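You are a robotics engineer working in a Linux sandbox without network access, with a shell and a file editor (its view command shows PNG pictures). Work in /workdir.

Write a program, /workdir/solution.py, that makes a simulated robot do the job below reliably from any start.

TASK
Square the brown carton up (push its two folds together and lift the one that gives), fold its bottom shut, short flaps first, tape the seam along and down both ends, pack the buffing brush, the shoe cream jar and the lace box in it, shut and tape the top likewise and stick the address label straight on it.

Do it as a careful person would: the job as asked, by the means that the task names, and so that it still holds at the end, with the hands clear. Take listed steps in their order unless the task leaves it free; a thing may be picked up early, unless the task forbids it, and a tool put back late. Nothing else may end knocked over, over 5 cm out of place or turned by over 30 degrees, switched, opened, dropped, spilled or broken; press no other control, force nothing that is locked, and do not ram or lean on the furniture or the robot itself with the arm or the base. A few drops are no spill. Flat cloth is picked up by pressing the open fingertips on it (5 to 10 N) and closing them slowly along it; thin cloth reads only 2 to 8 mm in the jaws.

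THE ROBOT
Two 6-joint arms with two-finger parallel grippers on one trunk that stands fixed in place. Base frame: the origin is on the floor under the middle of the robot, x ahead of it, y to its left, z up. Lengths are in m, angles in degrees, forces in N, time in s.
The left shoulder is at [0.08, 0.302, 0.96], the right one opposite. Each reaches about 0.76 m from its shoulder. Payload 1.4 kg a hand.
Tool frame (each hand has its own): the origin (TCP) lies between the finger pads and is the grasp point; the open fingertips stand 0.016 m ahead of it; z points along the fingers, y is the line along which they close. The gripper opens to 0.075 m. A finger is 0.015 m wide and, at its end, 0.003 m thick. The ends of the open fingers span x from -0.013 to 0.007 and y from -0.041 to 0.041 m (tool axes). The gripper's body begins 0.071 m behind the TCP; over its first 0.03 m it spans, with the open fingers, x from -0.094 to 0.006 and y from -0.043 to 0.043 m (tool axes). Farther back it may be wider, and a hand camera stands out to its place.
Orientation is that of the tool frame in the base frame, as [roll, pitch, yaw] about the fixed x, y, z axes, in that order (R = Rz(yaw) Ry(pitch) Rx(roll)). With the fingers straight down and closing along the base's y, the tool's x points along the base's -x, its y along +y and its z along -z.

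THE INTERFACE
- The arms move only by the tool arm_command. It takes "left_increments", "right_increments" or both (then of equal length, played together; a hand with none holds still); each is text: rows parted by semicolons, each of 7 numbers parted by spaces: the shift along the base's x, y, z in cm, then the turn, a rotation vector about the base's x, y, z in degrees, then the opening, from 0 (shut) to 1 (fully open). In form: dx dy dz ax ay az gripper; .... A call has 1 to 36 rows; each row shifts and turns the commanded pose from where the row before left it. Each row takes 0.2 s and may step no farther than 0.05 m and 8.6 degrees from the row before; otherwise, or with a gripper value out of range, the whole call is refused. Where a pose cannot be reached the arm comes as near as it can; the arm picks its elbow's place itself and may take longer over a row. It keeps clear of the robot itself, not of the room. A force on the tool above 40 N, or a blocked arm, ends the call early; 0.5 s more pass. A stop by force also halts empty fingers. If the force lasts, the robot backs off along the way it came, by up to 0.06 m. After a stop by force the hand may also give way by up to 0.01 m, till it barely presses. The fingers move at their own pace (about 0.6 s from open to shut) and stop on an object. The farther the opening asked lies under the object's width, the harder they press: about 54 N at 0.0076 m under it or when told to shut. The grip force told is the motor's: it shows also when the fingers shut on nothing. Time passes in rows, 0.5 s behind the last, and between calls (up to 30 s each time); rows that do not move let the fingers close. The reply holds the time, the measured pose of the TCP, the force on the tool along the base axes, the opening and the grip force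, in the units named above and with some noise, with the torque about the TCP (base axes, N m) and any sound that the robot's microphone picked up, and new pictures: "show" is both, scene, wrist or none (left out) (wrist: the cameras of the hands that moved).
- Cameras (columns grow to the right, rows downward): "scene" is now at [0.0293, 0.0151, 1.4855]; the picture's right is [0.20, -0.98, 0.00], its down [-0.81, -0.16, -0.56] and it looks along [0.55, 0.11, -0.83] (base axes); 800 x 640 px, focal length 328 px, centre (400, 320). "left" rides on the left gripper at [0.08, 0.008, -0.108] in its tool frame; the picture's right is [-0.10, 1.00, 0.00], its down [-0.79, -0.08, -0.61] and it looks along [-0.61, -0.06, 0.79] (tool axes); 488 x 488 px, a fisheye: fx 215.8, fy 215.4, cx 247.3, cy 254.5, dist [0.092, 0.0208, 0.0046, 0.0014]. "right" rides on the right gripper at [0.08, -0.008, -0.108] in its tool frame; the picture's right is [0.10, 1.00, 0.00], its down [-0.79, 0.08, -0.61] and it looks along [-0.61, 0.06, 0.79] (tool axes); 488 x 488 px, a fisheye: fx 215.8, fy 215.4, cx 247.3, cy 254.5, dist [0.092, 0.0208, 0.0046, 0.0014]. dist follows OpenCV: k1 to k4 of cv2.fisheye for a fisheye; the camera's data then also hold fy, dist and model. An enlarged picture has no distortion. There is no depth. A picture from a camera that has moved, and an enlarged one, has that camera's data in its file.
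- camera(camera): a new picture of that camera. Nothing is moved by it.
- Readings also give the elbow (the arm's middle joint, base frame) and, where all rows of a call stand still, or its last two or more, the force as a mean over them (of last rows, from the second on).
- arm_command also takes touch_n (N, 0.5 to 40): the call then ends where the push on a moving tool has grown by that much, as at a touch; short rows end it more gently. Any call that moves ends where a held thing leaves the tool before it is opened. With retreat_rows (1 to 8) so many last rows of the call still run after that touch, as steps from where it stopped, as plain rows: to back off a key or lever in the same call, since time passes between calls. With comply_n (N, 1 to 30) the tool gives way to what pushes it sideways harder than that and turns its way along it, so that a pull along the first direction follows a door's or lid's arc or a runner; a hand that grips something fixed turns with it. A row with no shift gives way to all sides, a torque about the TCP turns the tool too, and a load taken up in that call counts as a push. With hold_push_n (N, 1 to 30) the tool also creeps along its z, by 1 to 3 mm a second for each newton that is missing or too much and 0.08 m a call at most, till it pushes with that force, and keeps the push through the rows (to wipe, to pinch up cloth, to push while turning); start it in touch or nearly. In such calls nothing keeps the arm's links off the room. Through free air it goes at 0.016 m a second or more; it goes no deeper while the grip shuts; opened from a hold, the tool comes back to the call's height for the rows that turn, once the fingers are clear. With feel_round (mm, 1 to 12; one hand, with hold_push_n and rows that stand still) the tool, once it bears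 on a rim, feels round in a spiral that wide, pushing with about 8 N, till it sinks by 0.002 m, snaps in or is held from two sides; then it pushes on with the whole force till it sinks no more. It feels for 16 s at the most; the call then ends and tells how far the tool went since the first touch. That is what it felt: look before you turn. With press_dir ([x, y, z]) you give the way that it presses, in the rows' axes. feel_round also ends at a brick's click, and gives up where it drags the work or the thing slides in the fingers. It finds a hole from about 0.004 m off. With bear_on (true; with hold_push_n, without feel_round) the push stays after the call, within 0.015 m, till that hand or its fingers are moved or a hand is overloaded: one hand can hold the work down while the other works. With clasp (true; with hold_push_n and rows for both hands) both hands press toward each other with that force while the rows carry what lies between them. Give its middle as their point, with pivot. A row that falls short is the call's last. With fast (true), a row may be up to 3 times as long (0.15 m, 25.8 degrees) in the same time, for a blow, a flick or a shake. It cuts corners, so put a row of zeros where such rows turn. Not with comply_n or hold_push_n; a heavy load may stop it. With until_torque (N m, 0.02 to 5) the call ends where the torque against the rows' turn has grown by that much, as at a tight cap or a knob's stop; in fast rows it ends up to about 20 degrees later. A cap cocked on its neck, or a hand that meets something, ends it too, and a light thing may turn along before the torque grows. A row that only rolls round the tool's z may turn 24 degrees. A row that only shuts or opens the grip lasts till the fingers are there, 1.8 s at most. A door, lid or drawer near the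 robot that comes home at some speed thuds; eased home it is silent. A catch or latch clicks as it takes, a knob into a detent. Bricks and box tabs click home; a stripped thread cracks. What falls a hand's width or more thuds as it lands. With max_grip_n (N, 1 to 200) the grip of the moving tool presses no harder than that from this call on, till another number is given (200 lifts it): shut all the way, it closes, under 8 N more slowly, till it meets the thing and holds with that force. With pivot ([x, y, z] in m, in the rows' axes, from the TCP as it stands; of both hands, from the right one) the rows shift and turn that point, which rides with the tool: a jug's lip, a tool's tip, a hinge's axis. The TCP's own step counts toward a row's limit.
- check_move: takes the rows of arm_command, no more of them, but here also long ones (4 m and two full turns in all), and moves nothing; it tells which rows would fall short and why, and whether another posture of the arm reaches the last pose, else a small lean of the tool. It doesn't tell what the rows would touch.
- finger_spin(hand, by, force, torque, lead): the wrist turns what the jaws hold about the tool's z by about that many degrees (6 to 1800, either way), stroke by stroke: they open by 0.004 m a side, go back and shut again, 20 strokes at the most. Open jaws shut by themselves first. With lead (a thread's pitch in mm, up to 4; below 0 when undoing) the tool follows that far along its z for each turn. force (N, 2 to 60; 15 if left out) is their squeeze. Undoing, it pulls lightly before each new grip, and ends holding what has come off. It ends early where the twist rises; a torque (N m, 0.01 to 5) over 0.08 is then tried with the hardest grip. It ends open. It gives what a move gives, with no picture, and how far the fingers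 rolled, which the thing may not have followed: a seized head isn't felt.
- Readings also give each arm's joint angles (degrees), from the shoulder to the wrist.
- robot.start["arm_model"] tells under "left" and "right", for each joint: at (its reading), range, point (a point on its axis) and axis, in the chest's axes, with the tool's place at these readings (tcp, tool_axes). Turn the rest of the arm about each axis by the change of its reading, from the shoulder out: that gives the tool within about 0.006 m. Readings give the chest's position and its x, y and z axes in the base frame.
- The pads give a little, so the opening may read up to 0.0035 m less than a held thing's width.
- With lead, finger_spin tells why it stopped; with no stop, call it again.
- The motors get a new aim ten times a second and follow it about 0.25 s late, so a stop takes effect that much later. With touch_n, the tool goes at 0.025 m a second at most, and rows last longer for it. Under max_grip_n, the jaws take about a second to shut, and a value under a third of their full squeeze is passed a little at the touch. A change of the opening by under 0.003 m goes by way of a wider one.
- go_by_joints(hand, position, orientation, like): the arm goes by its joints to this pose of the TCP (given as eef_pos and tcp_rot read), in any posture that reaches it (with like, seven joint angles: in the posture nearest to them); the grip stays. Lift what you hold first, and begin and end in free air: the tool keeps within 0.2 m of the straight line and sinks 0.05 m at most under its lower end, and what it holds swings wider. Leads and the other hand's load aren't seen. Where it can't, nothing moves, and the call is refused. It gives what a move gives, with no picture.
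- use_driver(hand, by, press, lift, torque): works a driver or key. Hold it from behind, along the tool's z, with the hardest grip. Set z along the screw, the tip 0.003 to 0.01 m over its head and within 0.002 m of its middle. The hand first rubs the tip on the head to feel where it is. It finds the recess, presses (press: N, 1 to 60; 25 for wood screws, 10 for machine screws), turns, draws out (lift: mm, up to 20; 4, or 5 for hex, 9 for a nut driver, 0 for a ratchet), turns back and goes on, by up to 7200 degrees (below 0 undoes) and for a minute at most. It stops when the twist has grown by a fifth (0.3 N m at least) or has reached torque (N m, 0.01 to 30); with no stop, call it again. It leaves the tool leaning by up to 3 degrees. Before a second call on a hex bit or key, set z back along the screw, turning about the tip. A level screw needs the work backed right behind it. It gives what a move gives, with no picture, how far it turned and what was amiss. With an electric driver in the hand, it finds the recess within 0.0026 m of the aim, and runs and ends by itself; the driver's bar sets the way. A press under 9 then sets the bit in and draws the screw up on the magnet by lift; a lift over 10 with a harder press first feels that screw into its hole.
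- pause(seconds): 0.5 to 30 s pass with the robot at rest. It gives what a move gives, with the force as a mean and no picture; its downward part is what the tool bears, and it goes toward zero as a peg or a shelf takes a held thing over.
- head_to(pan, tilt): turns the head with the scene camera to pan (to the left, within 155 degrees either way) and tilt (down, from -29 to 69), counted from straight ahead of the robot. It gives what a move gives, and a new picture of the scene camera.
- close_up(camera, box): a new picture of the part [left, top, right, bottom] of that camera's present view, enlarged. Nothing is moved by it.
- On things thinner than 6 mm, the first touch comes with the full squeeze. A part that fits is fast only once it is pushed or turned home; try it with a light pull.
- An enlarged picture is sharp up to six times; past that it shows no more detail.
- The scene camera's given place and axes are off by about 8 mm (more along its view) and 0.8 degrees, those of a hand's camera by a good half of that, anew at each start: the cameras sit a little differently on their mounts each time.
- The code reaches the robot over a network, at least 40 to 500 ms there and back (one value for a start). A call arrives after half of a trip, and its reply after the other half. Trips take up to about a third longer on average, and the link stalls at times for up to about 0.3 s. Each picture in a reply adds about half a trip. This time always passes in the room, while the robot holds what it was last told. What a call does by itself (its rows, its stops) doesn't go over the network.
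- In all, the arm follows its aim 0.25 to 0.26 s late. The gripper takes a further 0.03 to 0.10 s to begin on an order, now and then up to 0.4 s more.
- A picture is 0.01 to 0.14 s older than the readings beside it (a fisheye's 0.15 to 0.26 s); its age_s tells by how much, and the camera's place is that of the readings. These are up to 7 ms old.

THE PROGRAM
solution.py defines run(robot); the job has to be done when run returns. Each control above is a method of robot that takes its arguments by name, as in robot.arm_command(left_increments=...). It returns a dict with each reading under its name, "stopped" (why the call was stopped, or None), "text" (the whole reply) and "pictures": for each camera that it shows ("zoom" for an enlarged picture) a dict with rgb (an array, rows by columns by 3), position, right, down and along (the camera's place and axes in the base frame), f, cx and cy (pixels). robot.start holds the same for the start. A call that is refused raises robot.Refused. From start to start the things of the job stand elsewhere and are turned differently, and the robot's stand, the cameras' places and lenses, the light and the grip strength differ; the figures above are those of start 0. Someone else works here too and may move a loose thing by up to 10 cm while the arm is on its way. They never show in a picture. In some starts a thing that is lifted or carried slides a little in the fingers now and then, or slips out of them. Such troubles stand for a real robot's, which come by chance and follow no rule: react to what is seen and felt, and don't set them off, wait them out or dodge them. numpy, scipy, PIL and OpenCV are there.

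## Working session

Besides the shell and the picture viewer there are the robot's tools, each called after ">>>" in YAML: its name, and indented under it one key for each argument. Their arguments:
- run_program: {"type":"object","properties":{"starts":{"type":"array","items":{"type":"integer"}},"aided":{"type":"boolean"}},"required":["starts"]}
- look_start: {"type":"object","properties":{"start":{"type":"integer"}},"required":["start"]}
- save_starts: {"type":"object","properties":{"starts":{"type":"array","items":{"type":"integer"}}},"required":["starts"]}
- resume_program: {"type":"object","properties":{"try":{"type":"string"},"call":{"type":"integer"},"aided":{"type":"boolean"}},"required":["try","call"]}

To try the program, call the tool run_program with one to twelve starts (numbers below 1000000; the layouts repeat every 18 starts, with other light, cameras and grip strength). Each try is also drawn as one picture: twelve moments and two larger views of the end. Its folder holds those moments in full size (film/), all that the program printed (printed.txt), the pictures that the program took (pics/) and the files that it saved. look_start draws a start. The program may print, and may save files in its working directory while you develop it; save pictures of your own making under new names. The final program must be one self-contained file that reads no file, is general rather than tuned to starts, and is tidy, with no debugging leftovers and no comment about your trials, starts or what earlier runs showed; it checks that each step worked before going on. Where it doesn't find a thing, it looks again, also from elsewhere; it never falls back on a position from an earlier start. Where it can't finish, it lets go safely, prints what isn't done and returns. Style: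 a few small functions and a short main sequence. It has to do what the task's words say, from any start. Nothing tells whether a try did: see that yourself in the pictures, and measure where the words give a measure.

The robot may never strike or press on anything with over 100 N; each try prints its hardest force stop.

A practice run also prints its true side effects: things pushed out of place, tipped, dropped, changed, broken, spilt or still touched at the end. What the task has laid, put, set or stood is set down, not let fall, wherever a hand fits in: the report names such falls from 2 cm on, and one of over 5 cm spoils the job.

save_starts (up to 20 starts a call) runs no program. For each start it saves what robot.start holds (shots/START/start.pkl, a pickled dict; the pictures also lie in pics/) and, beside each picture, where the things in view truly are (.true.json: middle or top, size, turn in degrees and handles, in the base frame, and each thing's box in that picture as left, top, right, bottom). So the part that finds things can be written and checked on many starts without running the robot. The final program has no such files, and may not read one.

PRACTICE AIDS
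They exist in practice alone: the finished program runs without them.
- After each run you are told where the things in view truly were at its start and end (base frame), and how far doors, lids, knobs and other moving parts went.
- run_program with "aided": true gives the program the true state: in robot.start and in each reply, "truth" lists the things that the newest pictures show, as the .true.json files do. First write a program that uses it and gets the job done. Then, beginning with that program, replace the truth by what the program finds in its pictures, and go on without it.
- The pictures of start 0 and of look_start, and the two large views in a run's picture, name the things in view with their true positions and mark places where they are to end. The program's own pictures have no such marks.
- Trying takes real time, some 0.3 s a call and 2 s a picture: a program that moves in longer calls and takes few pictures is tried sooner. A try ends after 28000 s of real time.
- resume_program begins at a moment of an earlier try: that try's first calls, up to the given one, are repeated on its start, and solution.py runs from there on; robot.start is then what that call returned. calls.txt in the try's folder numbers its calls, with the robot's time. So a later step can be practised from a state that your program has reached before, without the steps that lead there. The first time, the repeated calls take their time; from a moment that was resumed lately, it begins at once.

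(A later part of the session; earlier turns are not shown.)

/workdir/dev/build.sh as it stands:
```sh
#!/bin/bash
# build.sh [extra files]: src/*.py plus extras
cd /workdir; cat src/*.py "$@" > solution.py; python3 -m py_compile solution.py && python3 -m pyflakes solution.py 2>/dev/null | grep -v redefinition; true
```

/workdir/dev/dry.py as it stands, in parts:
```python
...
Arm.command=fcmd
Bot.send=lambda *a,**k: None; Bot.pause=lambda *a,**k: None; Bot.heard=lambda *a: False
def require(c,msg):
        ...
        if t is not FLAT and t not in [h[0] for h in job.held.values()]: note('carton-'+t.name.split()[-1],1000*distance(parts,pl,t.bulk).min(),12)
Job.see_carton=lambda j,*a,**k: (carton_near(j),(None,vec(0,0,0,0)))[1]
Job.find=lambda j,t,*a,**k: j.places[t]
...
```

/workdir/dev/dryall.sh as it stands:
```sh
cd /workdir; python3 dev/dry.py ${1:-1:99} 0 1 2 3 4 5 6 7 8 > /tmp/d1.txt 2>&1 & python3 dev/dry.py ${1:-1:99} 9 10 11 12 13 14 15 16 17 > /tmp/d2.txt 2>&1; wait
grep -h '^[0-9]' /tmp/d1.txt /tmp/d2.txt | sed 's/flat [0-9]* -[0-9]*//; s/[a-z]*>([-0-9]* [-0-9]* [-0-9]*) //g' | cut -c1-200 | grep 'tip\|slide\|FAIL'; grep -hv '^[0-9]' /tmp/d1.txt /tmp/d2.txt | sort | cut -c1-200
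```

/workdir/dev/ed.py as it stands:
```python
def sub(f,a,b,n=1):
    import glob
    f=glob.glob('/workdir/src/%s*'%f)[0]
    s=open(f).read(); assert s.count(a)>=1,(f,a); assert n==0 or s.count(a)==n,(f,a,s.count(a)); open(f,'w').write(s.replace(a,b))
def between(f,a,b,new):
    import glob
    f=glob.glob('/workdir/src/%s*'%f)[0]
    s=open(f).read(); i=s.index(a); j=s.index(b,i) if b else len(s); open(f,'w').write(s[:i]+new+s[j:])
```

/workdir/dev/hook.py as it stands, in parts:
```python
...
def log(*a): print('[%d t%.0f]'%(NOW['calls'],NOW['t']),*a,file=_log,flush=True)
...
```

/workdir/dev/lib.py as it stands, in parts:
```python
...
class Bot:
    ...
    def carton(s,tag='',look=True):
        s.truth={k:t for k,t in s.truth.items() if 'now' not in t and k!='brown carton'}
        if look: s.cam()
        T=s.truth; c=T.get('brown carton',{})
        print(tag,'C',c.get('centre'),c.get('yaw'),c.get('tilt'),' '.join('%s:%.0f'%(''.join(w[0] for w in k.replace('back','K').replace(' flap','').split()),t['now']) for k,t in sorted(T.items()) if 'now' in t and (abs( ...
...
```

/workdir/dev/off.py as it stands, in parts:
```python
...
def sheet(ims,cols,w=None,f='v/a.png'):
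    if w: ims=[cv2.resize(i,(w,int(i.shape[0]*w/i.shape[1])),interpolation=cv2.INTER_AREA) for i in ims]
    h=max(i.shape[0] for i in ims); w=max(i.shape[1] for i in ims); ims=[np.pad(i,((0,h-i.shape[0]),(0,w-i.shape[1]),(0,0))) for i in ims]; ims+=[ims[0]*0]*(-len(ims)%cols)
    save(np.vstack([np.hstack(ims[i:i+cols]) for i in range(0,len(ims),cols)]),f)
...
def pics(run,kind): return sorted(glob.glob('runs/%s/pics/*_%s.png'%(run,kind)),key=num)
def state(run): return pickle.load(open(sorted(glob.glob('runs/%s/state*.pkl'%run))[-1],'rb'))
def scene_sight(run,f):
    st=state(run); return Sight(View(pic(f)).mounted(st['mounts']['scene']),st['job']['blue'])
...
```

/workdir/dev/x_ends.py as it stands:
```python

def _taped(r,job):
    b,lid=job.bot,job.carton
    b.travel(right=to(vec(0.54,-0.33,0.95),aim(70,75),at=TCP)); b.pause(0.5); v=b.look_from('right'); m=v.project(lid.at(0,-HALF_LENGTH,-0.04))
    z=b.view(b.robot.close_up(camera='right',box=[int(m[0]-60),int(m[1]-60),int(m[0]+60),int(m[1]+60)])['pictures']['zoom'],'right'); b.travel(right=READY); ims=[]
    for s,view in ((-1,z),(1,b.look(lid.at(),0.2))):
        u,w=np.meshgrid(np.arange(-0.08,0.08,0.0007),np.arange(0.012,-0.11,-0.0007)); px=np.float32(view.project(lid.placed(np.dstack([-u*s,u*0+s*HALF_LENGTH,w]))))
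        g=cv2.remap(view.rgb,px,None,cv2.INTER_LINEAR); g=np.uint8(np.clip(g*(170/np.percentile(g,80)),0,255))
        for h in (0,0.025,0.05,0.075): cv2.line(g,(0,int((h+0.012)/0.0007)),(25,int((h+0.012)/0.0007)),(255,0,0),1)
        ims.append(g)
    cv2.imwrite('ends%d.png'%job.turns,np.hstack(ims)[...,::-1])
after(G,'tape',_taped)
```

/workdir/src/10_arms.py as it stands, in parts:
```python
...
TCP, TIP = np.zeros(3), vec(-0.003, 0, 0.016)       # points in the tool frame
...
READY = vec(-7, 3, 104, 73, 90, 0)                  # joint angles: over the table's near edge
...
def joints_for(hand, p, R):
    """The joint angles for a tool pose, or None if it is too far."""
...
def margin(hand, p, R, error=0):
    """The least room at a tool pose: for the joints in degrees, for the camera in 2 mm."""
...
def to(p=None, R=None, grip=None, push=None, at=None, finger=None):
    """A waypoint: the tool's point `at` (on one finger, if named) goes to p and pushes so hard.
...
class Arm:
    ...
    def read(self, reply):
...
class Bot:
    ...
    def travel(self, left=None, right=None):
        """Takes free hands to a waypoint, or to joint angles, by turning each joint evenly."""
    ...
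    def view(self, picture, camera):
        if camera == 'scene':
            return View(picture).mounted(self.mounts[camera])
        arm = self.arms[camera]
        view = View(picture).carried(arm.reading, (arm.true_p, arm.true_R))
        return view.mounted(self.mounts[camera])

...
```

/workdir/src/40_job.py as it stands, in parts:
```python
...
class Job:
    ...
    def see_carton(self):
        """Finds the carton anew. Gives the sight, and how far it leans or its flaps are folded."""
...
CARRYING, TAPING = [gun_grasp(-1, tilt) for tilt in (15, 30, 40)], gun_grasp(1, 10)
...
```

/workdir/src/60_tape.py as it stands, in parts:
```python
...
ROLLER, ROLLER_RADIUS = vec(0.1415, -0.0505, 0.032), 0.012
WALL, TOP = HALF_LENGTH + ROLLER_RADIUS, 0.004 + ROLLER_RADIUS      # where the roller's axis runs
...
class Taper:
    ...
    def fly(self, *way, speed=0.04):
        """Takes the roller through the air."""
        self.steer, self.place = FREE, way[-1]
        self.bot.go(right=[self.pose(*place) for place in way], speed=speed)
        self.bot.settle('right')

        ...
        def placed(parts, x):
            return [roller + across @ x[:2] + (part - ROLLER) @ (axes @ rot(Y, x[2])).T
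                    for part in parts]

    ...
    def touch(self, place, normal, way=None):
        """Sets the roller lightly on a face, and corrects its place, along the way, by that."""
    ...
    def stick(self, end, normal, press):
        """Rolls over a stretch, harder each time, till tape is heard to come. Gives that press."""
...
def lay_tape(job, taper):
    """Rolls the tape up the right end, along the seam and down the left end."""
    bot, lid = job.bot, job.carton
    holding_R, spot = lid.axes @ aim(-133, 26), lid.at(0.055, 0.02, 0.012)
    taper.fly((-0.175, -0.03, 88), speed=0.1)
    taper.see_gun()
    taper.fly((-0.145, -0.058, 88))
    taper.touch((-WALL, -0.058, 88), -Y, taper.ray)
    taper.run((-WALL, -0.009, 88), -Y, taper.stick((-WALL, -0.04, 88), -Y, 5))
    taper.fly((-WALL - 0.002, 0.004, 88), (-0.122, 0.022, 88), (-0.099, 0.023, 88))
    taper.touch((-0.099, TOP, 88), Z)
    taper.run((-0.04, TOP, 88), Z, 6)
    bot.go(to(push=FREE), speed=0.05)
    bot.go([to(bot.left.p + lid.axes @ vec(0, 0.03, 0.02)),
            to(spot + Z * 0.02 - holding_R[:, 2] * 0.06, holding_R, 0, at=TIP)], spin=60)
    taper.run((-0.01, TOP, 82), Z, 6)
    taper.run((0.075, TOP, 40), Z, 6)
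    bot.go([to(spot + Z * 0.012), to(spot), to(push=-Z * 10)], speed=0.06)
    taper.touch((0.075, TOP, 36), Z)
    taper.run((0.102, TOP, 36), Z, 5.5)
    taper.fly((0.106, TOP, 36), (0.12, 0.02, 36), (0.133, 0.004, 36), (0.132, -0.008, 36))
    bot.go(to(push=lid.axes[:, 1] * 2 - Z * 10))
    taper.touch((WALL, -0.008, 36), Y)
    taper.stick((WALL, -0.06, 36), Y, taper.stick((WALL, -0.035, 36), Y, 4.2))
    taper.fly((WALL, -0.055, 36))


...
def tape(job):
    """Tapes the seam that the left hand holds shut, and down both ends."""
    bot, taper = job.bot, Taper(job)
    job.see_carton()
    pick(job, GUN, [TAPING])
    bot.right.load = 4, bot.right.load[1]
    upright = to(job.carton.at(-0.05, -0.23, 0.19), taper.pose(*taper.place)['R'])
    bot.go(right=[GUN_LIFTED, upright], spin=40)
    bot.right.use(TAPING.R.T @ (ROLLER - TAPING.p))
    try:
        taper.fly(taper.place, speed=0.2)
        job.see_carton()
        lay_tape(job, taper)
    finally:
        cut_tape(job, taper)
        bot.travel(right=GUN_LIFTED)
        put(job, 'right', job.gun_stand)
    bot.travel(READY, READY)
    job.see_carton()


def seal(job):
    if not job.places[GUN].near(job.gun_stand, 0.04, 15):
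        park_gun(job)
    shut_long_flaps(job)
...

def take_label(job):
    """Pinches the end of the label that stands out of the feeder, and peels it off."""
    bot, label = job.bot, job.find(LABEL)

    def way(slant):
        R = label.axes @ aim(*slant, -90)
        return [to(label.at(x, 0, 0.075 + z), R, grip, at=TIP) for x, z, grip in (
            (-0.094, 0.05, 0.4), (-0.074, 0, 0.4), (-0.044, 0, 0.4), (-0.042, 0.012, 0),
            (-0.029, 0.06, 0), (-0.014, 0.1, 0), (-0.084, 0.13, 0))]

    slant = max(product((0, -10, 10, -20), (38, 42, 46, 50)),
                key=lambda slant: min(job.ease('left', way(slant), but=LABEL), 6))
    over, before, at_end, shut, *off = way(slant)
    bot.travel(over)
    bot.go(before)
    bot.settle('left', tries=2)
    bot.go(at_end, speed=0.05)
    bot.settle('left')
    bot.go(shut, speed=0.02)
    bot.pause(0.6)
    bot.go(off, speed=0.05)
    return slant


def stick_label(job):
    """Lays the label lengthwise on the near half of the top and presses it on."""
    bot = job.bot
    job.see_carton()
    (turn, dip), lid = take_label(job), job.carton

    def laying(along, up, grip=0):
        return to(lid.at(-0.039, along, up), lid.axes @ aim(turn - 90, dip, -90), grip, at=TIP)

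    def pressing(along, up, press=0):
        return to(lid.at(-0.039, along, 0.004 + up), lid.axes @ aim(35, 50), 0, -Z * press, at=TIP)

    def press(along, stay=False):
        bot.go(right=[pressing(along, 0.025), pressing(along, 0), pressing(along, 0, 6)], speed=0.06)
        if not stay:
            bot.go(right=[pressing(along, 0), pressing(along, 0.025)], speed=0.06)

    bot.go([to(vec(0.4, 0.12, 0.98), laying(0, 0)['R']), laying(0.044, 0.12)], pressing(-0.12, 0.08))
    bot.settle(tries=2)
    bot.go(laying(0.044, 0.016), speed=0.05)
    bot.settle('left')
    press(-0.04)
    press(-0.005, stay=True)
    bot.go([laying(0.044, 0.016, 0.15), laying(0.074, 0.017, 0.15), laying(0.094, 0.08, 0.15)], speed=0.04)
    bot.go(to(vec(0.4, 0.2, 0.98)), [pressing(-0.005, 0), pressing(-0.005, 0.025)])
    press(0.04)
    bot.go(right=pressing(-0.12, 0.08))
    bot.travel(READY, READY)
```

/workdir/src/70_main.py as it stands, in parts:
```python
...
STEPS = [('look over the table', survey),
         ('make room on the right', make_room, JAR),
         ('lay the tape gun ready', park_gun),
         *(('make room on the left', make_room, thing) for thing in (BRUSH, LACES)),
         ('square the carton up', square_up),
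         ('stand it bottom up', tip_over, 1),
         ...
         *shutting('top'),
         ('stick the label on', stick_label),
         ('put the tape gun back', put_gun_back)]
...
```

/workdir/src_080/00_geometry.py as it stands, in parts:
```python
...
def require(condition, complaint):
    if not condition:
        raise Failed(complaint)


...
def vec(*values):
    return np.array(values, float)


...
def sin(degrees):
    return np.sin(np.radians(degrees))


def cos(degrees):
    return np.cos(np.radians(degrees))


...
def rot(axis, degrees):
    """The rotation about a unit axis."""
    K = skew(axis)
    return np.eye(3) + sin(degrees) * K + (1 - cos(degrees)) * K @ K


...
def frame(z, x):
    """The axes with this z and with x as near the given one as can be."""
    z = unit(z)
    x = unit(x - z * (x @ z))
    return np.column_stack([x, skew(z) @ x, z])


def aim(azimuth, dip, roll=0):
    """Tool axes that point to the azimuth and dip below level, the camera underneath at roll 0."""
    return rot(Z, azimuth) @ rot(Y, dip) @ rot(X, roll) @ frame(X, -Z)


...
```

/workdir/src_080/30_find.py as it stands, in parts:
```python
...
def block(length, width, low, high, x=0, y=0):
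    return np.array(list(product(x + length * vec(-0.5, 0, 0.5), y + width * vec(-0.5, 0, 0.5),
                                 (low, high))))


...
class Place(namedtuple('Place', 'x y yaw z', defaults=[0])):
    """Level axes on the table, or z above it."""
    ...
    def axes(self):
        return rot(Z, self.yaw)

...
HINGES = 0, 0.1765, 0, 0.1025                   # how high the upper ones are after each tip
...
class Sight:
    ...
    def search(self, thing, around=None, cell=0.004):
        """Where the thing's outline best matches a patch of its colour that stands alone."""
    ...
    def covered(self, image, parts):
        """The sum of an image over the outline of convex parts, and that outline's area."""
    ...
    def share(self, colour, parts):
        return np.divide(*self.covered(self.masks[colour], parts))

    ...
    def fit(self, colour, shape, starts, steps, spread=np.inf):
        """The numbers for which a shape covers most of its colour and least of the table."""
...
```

>>> resume_program:
  try: "080_start6"
  call: 282

```text
start 6: the program ran to its end; ended at 1014 s after 394 calls; force stops 0; side effects: none; picture: runs/091_start6/film.png
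truly, at the start (base frame, m): brown carton middle [0.446, 0.013, 0.742], turned -13.0 degrees; buffing brush middle [0.428, 0.23, 0.757], turned 34.0 degrees; brown carton inside top [0.436, -0.03, 0.818], turned -13.0 degrees; shoe cream jar middle [0.502, -0.237, 0.76], turned -142.0 degrees; lace box middle [0.539, 0.359, 0.752], turned -15.0 degrees; address label middle [0.657, 0.223, 0.815], turned -76.0 degrees; brown carton left top flap middle [0.43, 0.104, 0.748], turned to 0.0 degrees (shut 90.0, open 0.0); brown carton front top flap middle [0.465, 0.1, 0.742], turned to 0.0 degrees (shut 90.0, open 0.0); brown carton left bottom flap middle [0.393, -0.062, 0.748], turned to 0.0 degrees (shut 90.0, open 0.0); brown carton left wall middle [0.411, 0.021, 0.748], turned to 2.0 degrees (shut 90.0, open 0.0); brown carton front bottom flap middle [0.426, -0.073, 0.742], turned to 0.0 degrees (shut 90.0, open 0.0); brown carton back top flap middle [0.612, 0.067, 0.751], turned to 0.0 degrees (shut 90.0, open 0.0); brown carton back wall middle [0.592, -0.02, 0.751], turned to 178.0 degrees (shut 90.0, open 0.0); label feeder middle [0.683, 0.229, 0.777], turned -76.0 degrees; brown carton back bottom flap middle [0.572, -0.107, 0.751], turned to 0.0 degrees (shut 90.0, open 0.0)
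truly, at the end (base frame, m): brown carton middle [0.427, -0.185, 0.866], turned -41.0 degrees; buffing brush middle [0.434, 0.382, 0.757], turned 96.0 degrees; brown carton inside top [0.477, -0.127, 0.911], turned -41.0 degrees; shoe cream jar middle [0.387, -0.362, 0.761], turned -137.0 degrees; lace box middle [0.539, 0.359, 0.752], turned -15.0 degrees; address label middle [0.657, 0.223, 0.815], turned -76.0 degrees; brown carton front bottom flap middle [0.452, -0.157, 0.917], turned to 90.3 degrees (shut 90.0, open 0.0); brown carton front top flap middle [0.427, -0.186, 0.778], turned to -1.3 degrees (shut 90.0, open 0.0); brown carton left bottom flap middle [0.423, -0.082, 0.913], turned to 90.2 degrees (shut 90.0, open 0.0); brown carton right bottom flap middle [0.536, -0.176, 0.913], turned to 90.8 degrees (shut 90.0, open 0.0); brown carton left wall middle [0.395, -0.056, 0.866], turned to 87.7 degrees (shut 90.0, open 0.0); brown carton back bottom flap middle [0.507, -0.102, 0.917], turned to 90.3 degrees (shut 90.0, open 0.0); brown carton right wall middle [0.564, -0.202, 0.866], turned to 87.7 degrees (shut 90.0, open 0.0); red tape gun middle [0.496, -0.479, 0.769], turned -105.0 degrees; brown carton left top flap middle [0.396, -0.056, 0.782], turned to 0.7 degrees (shut 90.0, open 0.0); brown carton back wall middle [0.532, -0.073, 0.866], turned to 92.3 degrees (shut 90.0, open 0.0)
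truly, parts that move: brown carton left top flap turns from 90 (shut) to 0 (open) degrees: 0 at the start, 0 to 1.1 on the way, 0.7 at the end; brown carton front top flap turns from 90 (shut) to 0 (open) degrees: 0 at the start, -4.5 to 3.3 on the way, -1.3 at the end; brown carton left bottom flap turns from 90 (shut) to 0 (open) degrees: 0 at the start, 0 to 90.5 on the way, 90.2 at the end; brown carton left wall turns from 90 (shut) to 0 (open) degrees: 2 at the start, 2 to 87.7 on the way, 87.7 at the end; brown carton front bottom flap turns from 90 (shut) to 0 (open) degrees: 0 at the start, 0 to 90.4 on the way, 90.3 at the end; brown carton back top flap turns from 90 (shut) to 0 (open) degrees: 0 at the start, -1.1 to 5.3 on the way, 1.4 at the end; brown carton back wall turns from 90 (shut) to 0 (open) degrees: 178 at the start, 92.3 to 178 on the way, 92.3 at the end; brown carton back bottom flap turns from 90 (shut) to 0 (open) degrees: 0 at the start, -1.3 to 90.3 on the way, 90.3 at the end
Trouble: the right arm cannot reach so far.
Trouble: the tape does not stick.
Trouble: the right arm cannot reach so far.
Trouble: the tape does not stick.
GAVE UP 12 tape the bottom
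```

>>> resume_program:
  try: "080_start1"
  call: 287

```text
start 1: the program ran to its end; ended at 658 s after 128 calls; force stops 0; side effects: none; picture: runs/092_start1/film.png
truly, at the start (base frame, m): brown carton middle [0.401, -0.001, 0.742], turned -66.0 degrees; buffing brush middle [0.368, 0.178, 0.757], turned 0.0 degrees; brown carton inside top [0.36, -0.02, 0.818], turned -66.0 degrees; shoe cream jar middle [0.507, -0.47, 0.76], turned 24.0 degrees; lace box middle [0.339, 0.3, 0.752], turned -146.0 degrees; address label middle [0.502, 0.29, 0.815], turned -75.0 degrees; brown carton front bottom flap middle [0.32, -0.038, 0.742], turned to 0.0 degrees (shut 90.0, open 0.0); brown carton left bottom flap middle [0.309, -0.004, 0.748], turned to 0.0 degrees (shut 90.0, open 0.0); brown carton back bottom flap middle [0.382, -0.174, 0.751], turned to 0.0 degrees (shut 90.0, open 0.0); brown carton left wall middle [0.387, 0.031, 0.748], turned to 2.0 degrees (shut 90.0, open 0.0); brown carton back wall middle [0.463, -0.138, 0.751], turned to 178.0 degrees (shut 90.0, open 0.0); brown carton left top flap middle [0.464, 0.066, 0.748], turned to 0.0 degrees (shut 90.0, open 0.0); label feeder middle [0.527, 0.297, 0.777], turned -75.0 degrees; brown carton front top flap middle [0.482, 0.035, 0.742], turned to 0.0 degrees (shut 90.0, open 0.0); brown carton back top flap middle [0.544, -0.101, 0.751], turned to 0.0 degrees (shut 90.0, open 0.0); red tape gun middle [0.445, -0.332, 0.769], turned -1.0 degrees
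truly, at the end (base frame, m): brown carton middle [0.401, -0.17, 0.866], turned -45.0 degrees; buffing brush middle [0.346, 0.401, 0.757], turned 0.0 degrees; brown carton inside top [0.455, -0.115, 0.911], turned -45.0 degrees; shoe cream jar middle [0.389, -0.46, 0.761], turned 25.0 degrees; lace box middle [0.466, 0.428, 0.752], turned -57.0 degrees; address label middle [0.502, 0.29, 0.815], turned -75.0 degrees; brown carton front bottom flap middle [0.428, -0.143, 0.917], turned to 90.3 degrees (shut 90.0, open 0.0); brown carton right bottom flap middle [0.511, -0.169, 0.913], turned to 91.0 degrees (shut 90.0, open 0.0); brown carton front top flap middle [0.402, -0.169, 0.778], turned to 1.2 degrees (shut 90.0, open 0.0); brown carton left bottom flap middle [0.404, -0.067, 0.913], turned to 90.0 degrees (shut 90.0, open 0.0); brown carton right wall middle [0.537, -0.196, 0.866], turned to 87.5 degrees (shut 90.0, open 0.0); label feeder middle [0.527, 0.297, 0.777], turned -75.0 degrees; brown carton back bottom flap middle [0.487, -0.092, 0.917], turned to 90.3 degrees (shut 90.0, open 0.0); brown carton left wall middle [0.378, -0.039, 0.866], turned to 87.5 degrees (shut 90.0, open 0.0); red tape gun middle [0.495, -0.478, 0.769], turned -106.0 degrees; brown carton back wall middle [0.514, -0.065, 0.866], turned to 92.5 degrees (shut 90.0, open 0.0)
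truly, parts that move: brown carton front bottom flap turns from 90 (shut) to 0 (open) degrees: 0 at the start, 0 to 90.4 on the way, 90.3 at the end; brown carton left bottom flap turns from 90 (shut) to 0 (open) degrees: 0 at the start, 0 to 90.5 on the way, 90 at the end; brown carton back bottom flap turns from 90 (shut) to 0 (open) degrees: 0 at the start, -1.3 to 90.3 on the way, 90.3 at the end; brown carton left wall turns from 90 (shut) to 0 (open) degrees: 2 at the start, 2 to 87.7 on the way, 87.5 at the end; brown carton back wall turns from 90 (shut) to 0 (open) degrees: 178 at the start, 92.3 to 178 on the way, 92.5 at the end; brown carton left top flap turns from 90 (shut) to 0 (open) degrees: 0 at the start, 0 to 0.9 on the way, 0.8 at the end; brown carton front top flap turns from 90 (shut) to 0 (open) degrees: 0 at the start, -0.3 to 2.3 on the way, 1.2 at the end; brown carton back top flap turns from 90 (shut) to 0 (open) degrees: 0 at the start, -0.1 to 2.7 on the way, 0.7 at the end
DONE
```

```bash
cd /workdir; for r in 091_start6 092_start1; do grep -E 'roll -?126|FAIL|CRASH|off 1' runs/$r/log.txt | sed 's/\[[0-9]* t[0-9]*\] *//; s/steer.*\]//' | cut -c1-70 | paste - - ; done; python3 - <<'E'
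exec(open('/workdir/dev/off.py').read())
sheet([cv2.imread('runs/%s/ends1.png'%r)[...,::-1] for r in('091_start6','092_start1')],2)
E
```

```text
. shut_long_flaps:1594 l 428 -79 932 lag -7 -5 -11 g33 off 116/20	roll -126 -58 e88 N0.0 at 0 -129 -57  rips 0 
roll -126 -58 e88 N1.8 at 1 -131 -58  rips 0 	roll -126 -58 e88 N1.8 at 1 -127 -56  rips 0 
roll -126 -58 e88 N3.2 at 1 -129 -57  rips 0 	roll -126 -58 e88 N5.0 at 1 -132 -56  rips 0 
roll -126 -49 e88 N5.0 at -0 -131 -52  rips 0 	roll -126 -40 e88 N5.0 at -1 -131 -42  rips 0 
roll -126 -58 e88 N1.0 at -2 -125 -57  rips 0 	roll -126 -58 e88 N5.8 at -1 -132 -56  rips 0 
roll -126 -49 e88 N5.8 at -1 -132 -51  rips 0 	roll -126 -40 e88 N5.8 at -1 -132 -44  rips 0 
roll -126 -58 e88 N1.0 at -1 -125 -54  rips 0 	roll -126 -58 e88 N6.6 at 1 -133 -54  rips 0 
roll -126 -49 e88 N6.6 at 1 -133 -50  rips 0 	roll -126 -40 e88 N6.6 at 2 -133 -41  rips 1 RIP
roll -126 -40 e88 N6.6 at 2 -133 -40  rips 1 	roll -126 -30 e88 N6.6 at 1 -133 -30  rips 1 
roll -126 -19 e88 N6.6 at 1 -133 -20  rips 2 RIP	roll -126 -9 e88 N6.6 at -0 -134 -9  rips 3 RIP
. lay_tape:1728 l 479 -65 935 lag -2 5 -6 g0 off 100/19	roll 126 -8 e36 N0.0 at 0 129 -10  rips 15 
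roll 126 -8 e36 N1.8 at 1 130 -8  rips 15 	roll 126 -8 e36 N1.8 at -0 126 -10  rips 15 
roll 126 -8 e36 N3.2 at 1 127 -11  rips 16 RIP	roll 126 -8 e36 N4.2 at 1 128 -10  rips 16 
roll 126 -17 e36 N4.2 at 2 128 -16  rips 16 	roll 126 -26 e36 N4.2 at 1 127 -25  rips 17 RIP
roll 126 -35 e36 N4.2 at 1 128 -33  rips 17 	roll 126 -35 e36 N4.2 at 0 127 -36  rips 17 
roll 126 -43 e36 N4.2 at 0 127 -45  rips 18 RIP	roll 126 -52 e36 N4.2 at -1 126 -52  rips 18 
roll 126 -60 e36 N4.2 at -2 126 -64  rips 18 	FAILED ('the right arm cannot reach so far',) [('seal', 1774), ('_tape
. shut_long_flaps:1594 l 413 -82 931 lag 10 -4 -10 g33 off 108/18	roll -126 -58 e88 N0.0 at 1 -128 -59  rips 0 
roll -126 -58 e88 N1.8 at 1 -131 -58  rips 0 	roll -126 -58 e88 N1.8 at 1 -127 -56  rips 0 
roll -126 -58 e88 N3.2 at 0 -129 -56  rips 0 	roll -126 -58 e88 N5.0 at 1 -131 -56  rips 0 
roll -126 -49 e88 N5.0 at -0 -131 -53  rips 0 	roll -126 -40 e88 N5.0 at -2 -131 -42  rips 0 
roll -126 -58 e88 N1.0 at -3 -125 -56  rips 0 	roll -126 -58 e88 N5.8 at -2 -132 -55  rips 0 
roll -126 -49 e88 N5.8 at -1 -132 -52  rips 0 	roll -126 -40 e88 N5.8 at -1 -132 -44  rips 0 
roll -126 -58 e88 N1.0 at -0 -125 -55  rips 0 	roll -126 -58 e88 N6.6 at 2 -133 -54  rips 0 
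roll -126 -49 e88 N6.6 at 2 -133 -50  rips 0 	roll -126 -40 e88 N6.6 at 1 -133 -43  rips 0 
roll -126 -58 e88 N1.0 at -2 -125 -54  rips 0 	roll -126 -58 e88 N7.4 at 1 -134 -53  rips 0 
roll -126 -49 e88 N7.4 at 1 -134 -50  rips 0 	roll -126 -40 e88 N7.4 at 1 -134 -43  rips 0 
roll -126 -58 e88 N1.0 at -1 -125 -54  rips 0 	FAILED ('the tape does not stick',) [('carry_out', 1919), ('seal', 177
. shut_long_flaps:1594 l 422 -84 931 lag 11 -7 -10 g33 off 113/18	roll -126 -58 e88 N0.0 at -0 -127 -59  rips 0 
roll -126 -58 e88 N1.8 at -1 -130 -58  rips 0 	roll -126 -58 e88 N1.8 at 0 -126 -53  rips 0 
roll -126 -58 e88 N3.2 at 1 -129 -55  rips 0 	roll -126 -58 e88 N5.0 at 2 -131 -55  rips 0 
roll -126 -49 e88 N5.0 at 1 -130 -52  rips 0 	roll -126 -40 e88 N5.0 at -0 -131 -42  rips 1 RIP
roll -126 -40 e88 N5.0 at -1 -131 -41  rips 1 	roll -126 -30 e88 N5.0 at -1 -131 -31  rips 1 
roll -126 -19 e88 N5.0 at -2 -131 -21  rips 2 RIP	roll -126 -9 e88 N5.0 at -1 -131 -9  rips 3 RIP
. lay_tape:1728 l 488 -69 934 lag -1 0 -6 g0 off 104/19	roll 126 -8 e36 N0.0 at -1 128 -9  rips 15 
roll 126 -8 e36 N1.8 at 0 129 -8  rips 15 	roll 126 -8 e36 N1.8 at -0 126 -8  rips 15 
roll 126 -8 e36 N3.2 at 0 127 -10  rips 15 	roll 126 -8 e36 N4.2 at 1 127 -10  rips 16 RIP
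roll 126 -17 e36 N4.2 at 2 128 -17  rips 16 	roll 126 -26 e36 N4.2 at -0 127 -26  rips 17 RIP
roll 126 -35 e36 N4.2 at -3 125 -37  rips 17 	roll 126 -35 e36 N4.2 at -3 125 -39  rips 18 RIP
roll 126 -43 e36 N4.2 at -2 125 -44  rips 18 	roll 126 -52 e36 N4.2 at -2 124 -52  rips 18 
roll 126 -60 e36 N4.2 at -2 125 -61  rips 18 	FAILED ('the right arm cannot reach so far',) [('seal', 1774), ('_tape
. shut_long_flaps:1594 l 425 -95 931 lag 12 -1 -11 g32 off 116/19	roll -126 -58 e88 N0.0 at -0 -128 -59  rips 0 
roll -126 -58 e88 N1.8 at 0 -131 -59  rips 0 	roll -126 -58 e88 N1.8 at -1 -127 -54  rips 0 
roll -126 -58 e88 N3.2 at 1 -128 -55  rips 0 	roll -126 -58 e88 N5.0 at 1 -131 -55  rips 0 
roll -126 -49 e88 N5.0 at 0 -130 -52  rips 0 	roll -126 -40 e88 N5.0 at -0 -131 -45  rips 0 
roll -126 -58 e88 N1.0 at -0 -125 -54  rips 0 	roll -126 -58 e88 N5.8 at 2 -132 -54  rips 0 
roll -126 -49 e88 N5.8 at 0 -132 -51  rips 0 	roll -126 -40 e88 N5.8 at 0 -132 -44  rips 0 
roll -126 -58 e88 N1.0 at -2 -125 -57  rips 0 	roll -126 -58 e88 N6.6 at 1 -133 -56  rips 0 
roll -126 -49 e88 N6.6 at 0 -133 -49  rips 0 	roll -126 -40 e88 N6.6 at 0 -133 -43  rips 0 
roll -126 -58 e88 N1.0 at -1 -124 -56  rips 0 	roll -126 -58 e88 N7.4 at 1 -134 -55  rips 0 
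roll -126 -49 e88 N7.4 at 1 -134 -50  rips 0 	roll -126 -40 e88 N7.4 at 0 -134 -45  rips 0 
roll -126 -58 e88 N1.0 at -2 -124 -56  rips 0 	FAILED ('the tape does not stick',) [('carry_out', 1919), ('seal', 177
. shut_long_flaps:1594 l 423 -80 927 lag -4 -1 -6 g32 off 108/20	roll -126 -58 e88 N0.0 at -0 -128 -58  rips 0 
roll -126 -58 e88 N1.8 at 1 -131 -58  rips 0 	roll -126 -58 e88 N1.8 at 0 -127 -54  rips 0 
roll -126 -58 e88 N3.2 at 1 -129 -56  rips 0 	roll -126 -58 e88 N5.0 at 2 -131 -56  rips 0 
roll -126 -49 e88 N5.0 at 0 -131 -52  rips 0 	roll -126 -40 e88 N5.0 at -2 -131 -42  rips 1 RIP
roll -126 -40 e88 N5.0 at -2 -131 -41  rips 1 	roll -126 -30 e88 N5.0 at -1 -131 -32  rips 1 
roll -126 -19 e88 N5.0 at -1 -131 -22  rips 2 RIP	roll -126 -9 e88 N5.0 at -1 -132 -11  rips 3 RIP
roll 126 -8 e36 N0.0 at 1 129 -10  rips 15 	roll 126 -8 e36 N1.8 at 3 130 -10  rips 15 
roll 126 -8 e36 N1.8 at 3 126 -6  rips 15 	roll 126 -8 e36 N3.2 at 4 127 -6  rips 15 
roll 126 -8 e36 N4.2 at 4 128 -7  rips 16 RIP	roll 126 -17 e36 N4.2 at 4 128 -14  rips 16 
roll 126 -26 e36 N4.2 at 3 128 -23  rips 17 RIP	roll 126 -35 e36 N4.2 at 1 127 -32  rips 17 
roll 126 -35 e36 N4.2 at 1 127 -33  rips 17 	roll 126 -43 e36 N4.2 at -3 122 -44  rips 18 RIP
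roll 126 -52 e36 N4.2 at -3 122 -53  rips 18 	roll 126 -60 e36 N4.2 at -3 122 -61  rips 18 [ WARN:0@0.438] global loadsave.cpp:275 findDecoder imread_('runs/091_start6/ends1.png'): can't open/read file: check file path/integrity
Traceback (most recent call last):
  File "<stdin>", line 2, in <module>
TypeError: 'NoneType' object is not subscriptable
```

```bash
cd /workdir; grep -m1 -B6 'FAILED' runs/091_start6/log.txt | cut -c1-250; grep -m3 'touched\|  gun' runs/091_start6/log.txt;  python3 - <<'E'
exec(open('/workdir/dev/off.py').read())
at=TAPING.R.T@(ROLLER-TAPING.p)
def m(lid,along,up,slope):
    nose=-vec(0,cos(slope),sin(slope)); R=lid.axes@frame(-X,nose)@TAPING.R; p=lid.at(0,along,up)-R@at
    q=joints_for('right',p,R); return '%3.0f'%margin('right',p,R)
lids=[Place(0.45+dx,-0.11+dy,42+t,z) for z in(0.1765,0.1025) for dx,dy,t in((0,0,0),(0.02,-0.02,6),(0.02,0.02,-6),(-0.02,0.02,6),(-0.02,-0.02,-6))]
for w in ((-0.2,0.03,88),(-0.175,-0.03,88),(-WALL,-0.058,88),(-0.122,0.022,88),(-0.04,TOP,88),(0.075,TOP,40),(WALL,-0.06,36),(WALL,-0.055,60),(0.17,0,60),(0.17,0.06,62),(0.17,0.05,55),(0.16,0.05,50),(0,0.08,80),(0,0.05,80),(0,0.05,70),(-0.2,0.08,88),(-0.2,0.05,88),(-0.16,0.05,88),(-0.18,0.04,80)):
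    print(np.round(w,3),*(m(l,*w) for l in lids))
E
```

```text
[408 t650]       . release:1058 r 488 -429 765 lag 2 -1 -0 g48
[409 t650]       . release:1059 r 488 -429 765 lag 2 -1 -0 g48
[410 t652]       . put:1072 r 491 -431 860 lag -1 1 2 g48
[410 t652]   put (495 -480 -105)
[411 t656]       . tape:1766 l 315 335 963 lag -5 1 -2 g0 | r 290 -333 977 lag 0 1 -0 g48
[412 t656]   carton (458 -118 47) [90. 90. 90. 90.] 0.97 0.012 spill 0.02 
[412 t656] FAILED ('the right arm cannot reach so far',) [('seal', 1774), ('_taped', 2043), ('travel', 352), ('solve', 267)]
[318 t546]   gun -4 5 2 pitch 0.3 now -3 -178 -29 
[324 t553]   touched -10 -0 4 pitch 0.3 now 1 -129 -57 
[345 t574]   touched -4 -1 4 pitch 0.3 now -1 -97 18 
[-0.2   0.03 88.  ]  37  31  45  35  39  37  31  45  35  39
[-0.175 -0.03  88.   ]  39  32  48  37  41  39  32  48  37  41
[-0.126 -0.058 88.   ]  44  36  53  41  46  44  36  50  41  43
[-0.122  0.022 88.   ]  44  36  54  41  47  44  36  54  41  47
[-0.04   0.016 88.   ]  54  44  65  51  57  49  44  51  49  42
[ 0.075  0.016 40.   ]  44  36  50  40  45  34  25  45  30  35
[ 0.126 -0.06  36.   ]  39  28  41  35  37  17  13  29  10  12
[ 0.126 -0.055 60.   ]  39  32  51  35  39  29  22  41  25  26
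[ 0.17  0.   60.  ]  53  44  50  49  46  40  31  50  36  42
[ 0.17  0.06 62.  ]  55  58  51  57  47  50  42  51  46  47
[ 0.17  0.05 55.  ]  50  54  47  51  42  49  39  47  45  42
[ 0.16  0.05 50.  ]  47  52  45  48  40  47  38  45  44  40
[ 0.    0.08 80.  ]  68  55  76  64  67  54  55  58  53  49
[ 0.    0.05 80.  ]  64  55  68  63  60  48  52  52  47  43
[ 0.    0.05 70.  ]  60  62  66  59  57  44  46  50  43  40
[-0.2   0.08 88.  ]  37  12  45  35  39  37  31  45  35  39
[-0.2   0.05 88.  ]  37  28  45  35  39  37  31  45  35  39
[-0.16  0.05 88.  ]  41  33  49  38  43  41  33  49  38  43
[-0.18  0.04 80.  ]  43  36  52  41  46  43  36  52  41  46
```

```bash
cd /workdir; python3 - <<'E'
exec(open('/workdir/dev/ed.py').read())
sub('60','''    taper.fly((-0.145, -0.058, 88))
    taper.touch((-WALL, -0.058, 88), -Y, taper.ray)
    taper.run((-WALL, -0.009, 88), -Y, taper.stick((-WALL, -0.04, 88), -Y, 5))
''','''    taper.fly((-0.145, -0.058, 88))
    taper.touch((-WALL, -0.058, 88), -Y, taper.ray)
    taper.run((-WALL, -0.009, 88), -Y, taper.stick((-WALL, -0.029, 88), -Y, 5))
''')
sub('60','''    bot.travel(READY, READY)
    job.see_carton()


def seal''','''    bot.travel(READY, READY)
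    sight = job.see_carton()[0]
    seam = [job.carton.placed(block(0.02, 0.05, 0.004, 0.004, 0, y)) for y in (-0.08, 0, 0.08)]
    require(all(sight.share('tape', [part]) > 0.4 for part in seam), 'the seam is not taped')


def seal''')
s=open('/workdir/src/60_tape.py').read().replace('lid.at(-0.039,','lid.at(LABEL_ASIDE,'); open('/workdir/src/60_tape.py','w').write(s)
sub('60','''def take_label(job):''','''LABEL_ASIDE = -0.036        # of the seam


def take_label(job):''')
open('/workdir/src/60_tape.py','a').write('''

def label_turn(job):
    """By how much the label on the carton is turned against it, or None if there is none."""
    sight = job.see_carton()[0]

    def shape(x):
        return [job.carton.placed(block(0.076, 0.114, 0.004, 0.004) @ rot(Z, x[2]).T + (*x[:2], 0))]

    x = sight.fit('white', shape, [(LABEL_ASIDE, 0, 0)], (0.006, 0.006, 4), (0.1, 0.1, 90))
    return x[2] if sight.share('white', shape(x)) > 0.4 else None


def label(job):
    if label_turn(job) is None:
        stick_label(job)
    turn = label_turn(job)
    require(turn is not None, 'the label is not on the carton')
    require(abs(turn) < 10, 'the label is not straight')
''')
sub('60','''    bot = job.bot
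    job.see_carton()
    (turn, dip), lid = take_label(job), job.carton
''','''    bot, lid = job.bot, job.carton
    turn, dip = take_label(job)
''')
sub('70',"('stick the label on', stick_label)","('stick the label on', label)")
E
cat > /tmp/c.py <<'E'
exec(open('/workdir/dev/off.py').read())
import re
def zoom_at(run,call):
    calls=open('runs/%s/calls.txt'%run).read().split('\n'); n=sum(1 for c in calls[:call] if 'close_up' in c); return pics(run,'zoom')[n-1]
ims=[]
for d in sorted(glob.glob('runs/07[1-9]_*')+glob.glob('runs/080_*')):
    run=d[5:]
    try: L=open('runs/%s/log.txt'%run).read().split('\n')
    except: continue
    if not L[0].startswith('[0 ') and not L[0].startswith('[1 '): continue
    for step in (13,25,26):
        i=[k for k,l in enumerate(L) if '== %d '%step in l]
        if not i: continue
        l=[l for l in (L[i[0]:] if step==26 else L[:i[0]][::-1]) if '  carton (' in l][0]
        call=int(l[1:].split()[0]); c=[float(v) for v in re.search(r'carton \(([^)]*)\)',l)[1].split()]; lid=Place(c[0]/1e3,c[1]/1e3,c[2],HINGES[1 if step==13 else 3])
        S=scene_sight(run,zoom_at(run,call)); blue=state(run)['job']['blue']
        sat=cv2.cvtColor(np.float32(S.view.rgb*vec(0.8,1,1.2)/blue),cv2.COLOR_RGB2HSV)
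        job=NS(see_carton=lambda:(S,0),carton=lid)
        m=lambda x,y,k: np.divide(*S.covered(sat[...,k].copy(),[lid.placed(block(0.02,0.04,0.004,0.004,x,y))]))
        print(run,step,'sat seam %.2f %.2f card %.2f'%(m(0,-0.09,1),m(0,0.09,1),m(0.05,0,1)),'hue %.0f'%m(0,0.09,0),'label',label_turn(job),'sat %.2f val %.2f'%(m(-0.04,0,1),m(-0.04,0,2)) if step==26 else '',re.findall(r'true \([^)]*\) z8[45]\d tilt \d+ real',L[-2])[:1] if step==26 else '')
E
python3 /tmp/c.py
```

```text
075_start10 13 sat seam 0.77 0.75 card 0.43 hue 32 label -13.5  
076_start12 13 sat seam 0.75 0.74 card 0.43 hue 32 label 24.75  
080_start0 13 sat seam 0.75 0.73 card 0.41 hue 32 label None  
080_start1 13 sat seam 0.77 0.75 card 0.43 hue 32 label -9.5  
080_start1 25 sat seam 0.76 0.75 card 0.42 hue 32 label None  
080_start1 26 sat seam 0.76 0.75 card 0.42 hue 32 label 0.75 sat 0.05 val 1.77 ['true (327 -48 178) z845 tilt 0 real']
080_start10 13 sat seam 0.77 0.75 card 0.43 hue 32 label -17.75  
080_start10 25 sat seam 0.76 0.75 card 0.43 hue 32 label 23.5  
080_start10 26 sat seam 0.76 0.75 card 0.43 hue 32 label 0.25 sat 0.07 val 1.67 ['true (337 -38 -180) z845 tilt 0 real']
080_start13 13 sat seam 0.77 0.75 card 0.43 hue 32 label -15.5  
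080_start5 13 sat seam 0.76 0.74 card 0.42 hue 32 label None  
080_start6 13 sat seam 0.75 0.73 card 0.41 hue 32 label None  
080_start7 13 sat seam 0.75 0.74 card 0.43 hue 31 label None  
080_start7 25 sat seam 0.75 0.74 card 0.43 hue 31 label None  
080_start7 26 sat seam 0.75 0.74 card 0.43 hue 31 label 0.25 sat 0.06 val 1.71 ['true (317 -29 -179) z846 tilt 0 real']
080_start9 13 sat seam 0.76 0.74 card 0.42 hue 32 label 23.75  
```

```bash
cd /workdir; sed -n 70,200p dev/dry.py; timeout 500 bash dev/dryall.sh 2>&1 | tail -50
```

```text
    return _put(job,hand,place)
def fake_bot():
    b=Bot.__new__(Bot); b.arms={}
    for h in SIDE:
        p,R=tool_pose(h,READY); b.arms[h]=Arm(h,{h+'_eef_pos':p,h+'_tcp_rot':Rotation.from_matrix(R).as_euler('xyz',degrees=True),h+'_finger_gap':0.075,h+'_grip_force':0,h+'_joint angles':np.insert(READY,2,0)})
    b.left,b.right=b.arms.values(); return b
def crack(bot,along,_c=crack):
    bot.go(to(push=-Z*6-along*18),to(push=along*24)); bot.go(right=to(bot.right.p+Z*.05+along*.01)); return True
def take_folds(bot,carton,*a,_t=take_folds):
    with suppress(Failed): _t(bot,carton,*a)
    bot.go(right=to(carton.at(-0.01,-0.185,0.01)))
def let_go(job): raise Failed('let go')
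def see_tipped(job,goal):
    job.turns+=1; job.folds=[0]*4; job.carton=goal._replace(z=HINGES[job.turns]); carton_near(job)
    if goal!=job.turning_spot: MOVES.append('tip%d>(%.0f %.0f)'%(job.turns,goal.y*1e3,goal.yaw))
_slide=slide
def slide(job,goal):
    if 'stand' in CUR['step'] or 'side' in CUR['step']: MOVES.append('slide%d'%job.turns)
    _slide(job,goal)
args=sys.argv[1:]; first,last=(int(x) for x in args[0].split(':')) if args else (1,99)
ALL={}
for n in ([int(a) for a in args[1:]] or range(18)):
    job=fake_job(n); job.bot=fake_bot(); job.bot.places=job.places; CUR.update(job=job,dragged=0); REC.clear(); MOVES=[]; t0=time.time(); fail=''
    for i,(name,step,*a) in list(enumerate(STEPS))[1:last]:
        CUR['step']=name
        if i==first: REC.clear()
        try: step(job,*a)
        except Failed as e:
            import traceback; fail='FAILED %s %s %s'%(name,e,[(f.name,f.lineno) for f in traceback.extract_tb(e.__traceback__) if f.filename[4:6] in('40','50','60','70')]); break
    print(n,'flat %.0f %.0f'%(job.flat_spot.x*1e3,job.flat_spot.y*1e3),' '.join(MOVES),'%.0fs'%(time.time()-t0),fail)
    for k,v in REC.items(): ALL.setdefault(k,[]).append('%d:%.0f%s'%(n,*v))
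for k,v in ALL.items(): print(k,' '.join(v))
0  tip1>(-30 -3) 4s FAILED tape the bottom the tape does not stick [('seal', 180), ('tape', 165), ('lay_tape', 119), ('stick', 108)]
1  tip1>(-30 -3) 6s FAILED tape the bottom the tape does not stick [('seal', 180), ('tape', 165), ('lay_tape', 119), ('stick', 108)]
2  4s FAILED tape the bottom the tape does not stick [('seal', 180), ('tape', 165), ('lay_tape', 119), ('stick', 108)]
3  4s FAILED tape the bottom the tape does not stick [('seal', 180), ('tape', 165), ('lay_tape', 119), ('stick', 108)]
4  4s FAILED tape the bottom the tape does not stick [('seal', 180), ('tape', 165), ('lay_tape', 119), ('stick', 108)]
5  tip1>(-30 -3) 4s FAILED tape the bottom the tape does not stick [('seal', 180), ('tape', 165), ('lay_tape', 119), ('stick', 108)]
6  5s FAILED tape the bottom the tape does not stick [('seal', 180), ('tape', 165), ('lay_tape', 119), ('stick', 108)]
7  tip1>(-57 -3) 5s FAILED tape the bottom the tape does not stick [('seal', 180), ('tape', 165), ('lay_tape', 119), ('stick', 108)]
8  tip1>(-30 -3) 4s FAILED tape the bottom the tape does not stick [('seal', 180), ('tape', 165), ('lay_tape', 119), ('stick', 108)]
9  5s FAILED tape the bottom the tape does not stick [('seal', 180), ('tape', 165), ('lay_tape', 119), ('stick', 108)]
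10  slide0 5s FAILED tape the bottom the tape does not stick [('seal', 180), ('tape', 165), ('lay_tape', 119), ('stick', 108)]
11  slide0 5s FAILED tape the bottom the tape does not stick [('seal', 180), ('tape', 165), ('lay_tape', 119), ('stick', 108)]
12  4s FAILED tape the bottom the tape does not stick [('seal', 180), ('tape', 165), ('lay_tape', 119), ('stick', 108)]
13  slide0 6s FAILED tape the bottom the tape does not stick [('seal', 180), ('tape', 165), ('lay_tape', 119), ('stick', 108)]
14  slide0 7s FAILED tape the bottom the tape does not stick [('seal', 180), ('tape', 165), ('lay_tape', 119), ('stick', 108)]
15  tip1>(-30 -3) 3s FAILED tape the bottom the tape does not stick [('seal', 180), ('tape', 165), ('lay_tape', 119), ('stick', 108)]
16  4s FAILED tape the bottom the tape does not stick [('seal', 180), ('tape', 165), ('lay_tape', 119), ('stick', 108)]
17  4s FAILED tape the bottom the tape does not stick [('seal', 180), ('tape', 165), ('lay_tape', 119), ('stick', 108)]
('make room on the left', 'near l label', 'take:184<pick') 12:3b3
('square the carton up', 'give r', 'square_up:130') 0:-14 1:-10 2:-12 3:-14 4:-12 5:-14 6:-14 7:-12 8:-15
('square the carton up', 'give r', 'square_up:130') 9:-12 10:-15 11:-15 12:-10 13:-12 14:-15 15:-14 16:-12 17:-12
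('square the carton up', 'give r', 'swing:107<square_up') 0:-3 3:-4 5:-8 6:-4 8:-2
('square the carton up', 'give r', 'swing:107<square_up') 10:-2 11:-2 14:-10 15:-3
('stand it bottom up', 'travel l', 'tip_over:201') 2:4 3:7 4:4 6:6 7:1
('stand it bottom up', 'travel l', 'tip_over:201') 9:4 16:4 17:4
('tape the bottom', 'give l', 'shut_long_flaps:376<seal') 0:-4 1:-4 2:-4 3:-4 4:-4 5:-4 6:-4 7:-4 8:-4
('tape the bottom', 'give l', 'shut_long_flaps:376<seal') 9:-4 10:-4 11:-4 12:-4 13:-4 14:-4 15:-4 16:-4 17:-4
```

```bash
cd /workdir; python3 - <<'E'
exec(open('/workdir/dev/ed.py').read())
sub('60','''    x = sight.fit('white', shape, [(LABEL_ASIDE, 0, 0)], (0.006, 0.006, 4), (0.1, 0.1, 90))
    return x[2] if sight.share('white', shape(x)) > 0.4 else None
''','''    if sight.share('white', [job.carton.placed(block(0.14, 0.2, 0.004, 0.004))]) < 0.1:
        return None
    return sight.fit('white', shape, [(LABEL_ASIDE, 0, 0)], (0.006, 0.006, 4))[2]
''')
s=open('dev/dry.py').read().replace("Bot.heard=lambda *a: False","Bot.heard=lambda *a: True").replace("(None,vec(0,0,0,0))","(NS(share=lambda *a:1),vec(0,0,0,0))").replace("_slide=slide","label_turn=lambda j:None\ndef label(job): stick_label(job)\nSTEPS[25]=(STEPS[25][0],label)\n_slide=slide").replace("if goal!=job.turning_spot:","if goal not in(job.turning_spot,job.packing_spot):")
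open('dev/dry.py','w').write(s)
s=open('dev/x_ends.py').read().replace("to(vec(0.54,-0.33,0.95),aim(70,75),at=TCP)","to(vec(0.5,-0.33,0.94),aim(45,70),at=TCP)").replace("def _taped(r,job):","def _taped(r,job):\n  with suppress(Failed,job.bot.robot.Refused):")
open('dev/x_ends.py','w').write(s)
E
python3 /tmp/c.py | cut -d' ' -f1,2,11,12 | paste - - - -; python3 - <<'E'
exec(open('/workdir/dev/off.py').read())
print(margin('right',vec(0.5,-0.33,0.94),aim(45,70)))
E
timeout 500 bash dev/dryall.sh 2>&1 | tail -50 | grep -v "give r\|give l"
```

```text
075_start10 13 label None	076_start12 13 label None	080_start0 13 label None	080_start1 13 label None
080_start1 25 label None	080_start1 26 label 0.75	080_start10 13 label None	080_start10 25 label None
080_start10 26 label 0.25	080_start13 13 label None	080_start5 13 label None	080_start6 13 label None
080_start7 13 label None	080_start7 25 label None	080_start7 26 label 0.25	080_start9 13 label None
24.610036796280554
0  tip1>(-30 -3) 9s 
1  tip1>(-30 -3) 10s 
2  tip3>(-57 -3) 9s 
4  tip3>(-30 -3) 9s 
5  tip1>(-30 -3) 9s 
7  tip1>(-57 -3) tip3>(-30 -3) 10s 
8  tip1>(-30 -3) 9s 
10  slide0 tip2>(-57 -3) tip3>(-57 -3) 9s 
11  slide0 tip2>(-57 -3) tip3>(-57 -3) 9s 
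13  slide0 tip2>(-30 -3) slide2 tip3>(-30 -3) 12s 
14  slide0 tip2>(-57 -3) 12s 
15  tip1>(-30 -3) 8s 
('make room on the left', 'near l label', 'take:184<pick') 12:3b3
('stand it bottom up', 'travel l', 'tip_over:201') 2:4 3:7 4:4 6:6 7:1
('stand it bottom up', 'travel l', 'tip_over:201') 9:4 16:4 17:4
('stand it upright', 'near l label', 'tip_over:199') 13:2b6
('stand it upright', 'near l label', 'tip_over:200') 10:4b6 11:4b6 13:3b6
```

```bash
cd /workdir; dev/build.sh dev/hook.py dev/x_ends.py; rm -rf src_093; cp -r src src_093
```

```text
(no output)
```

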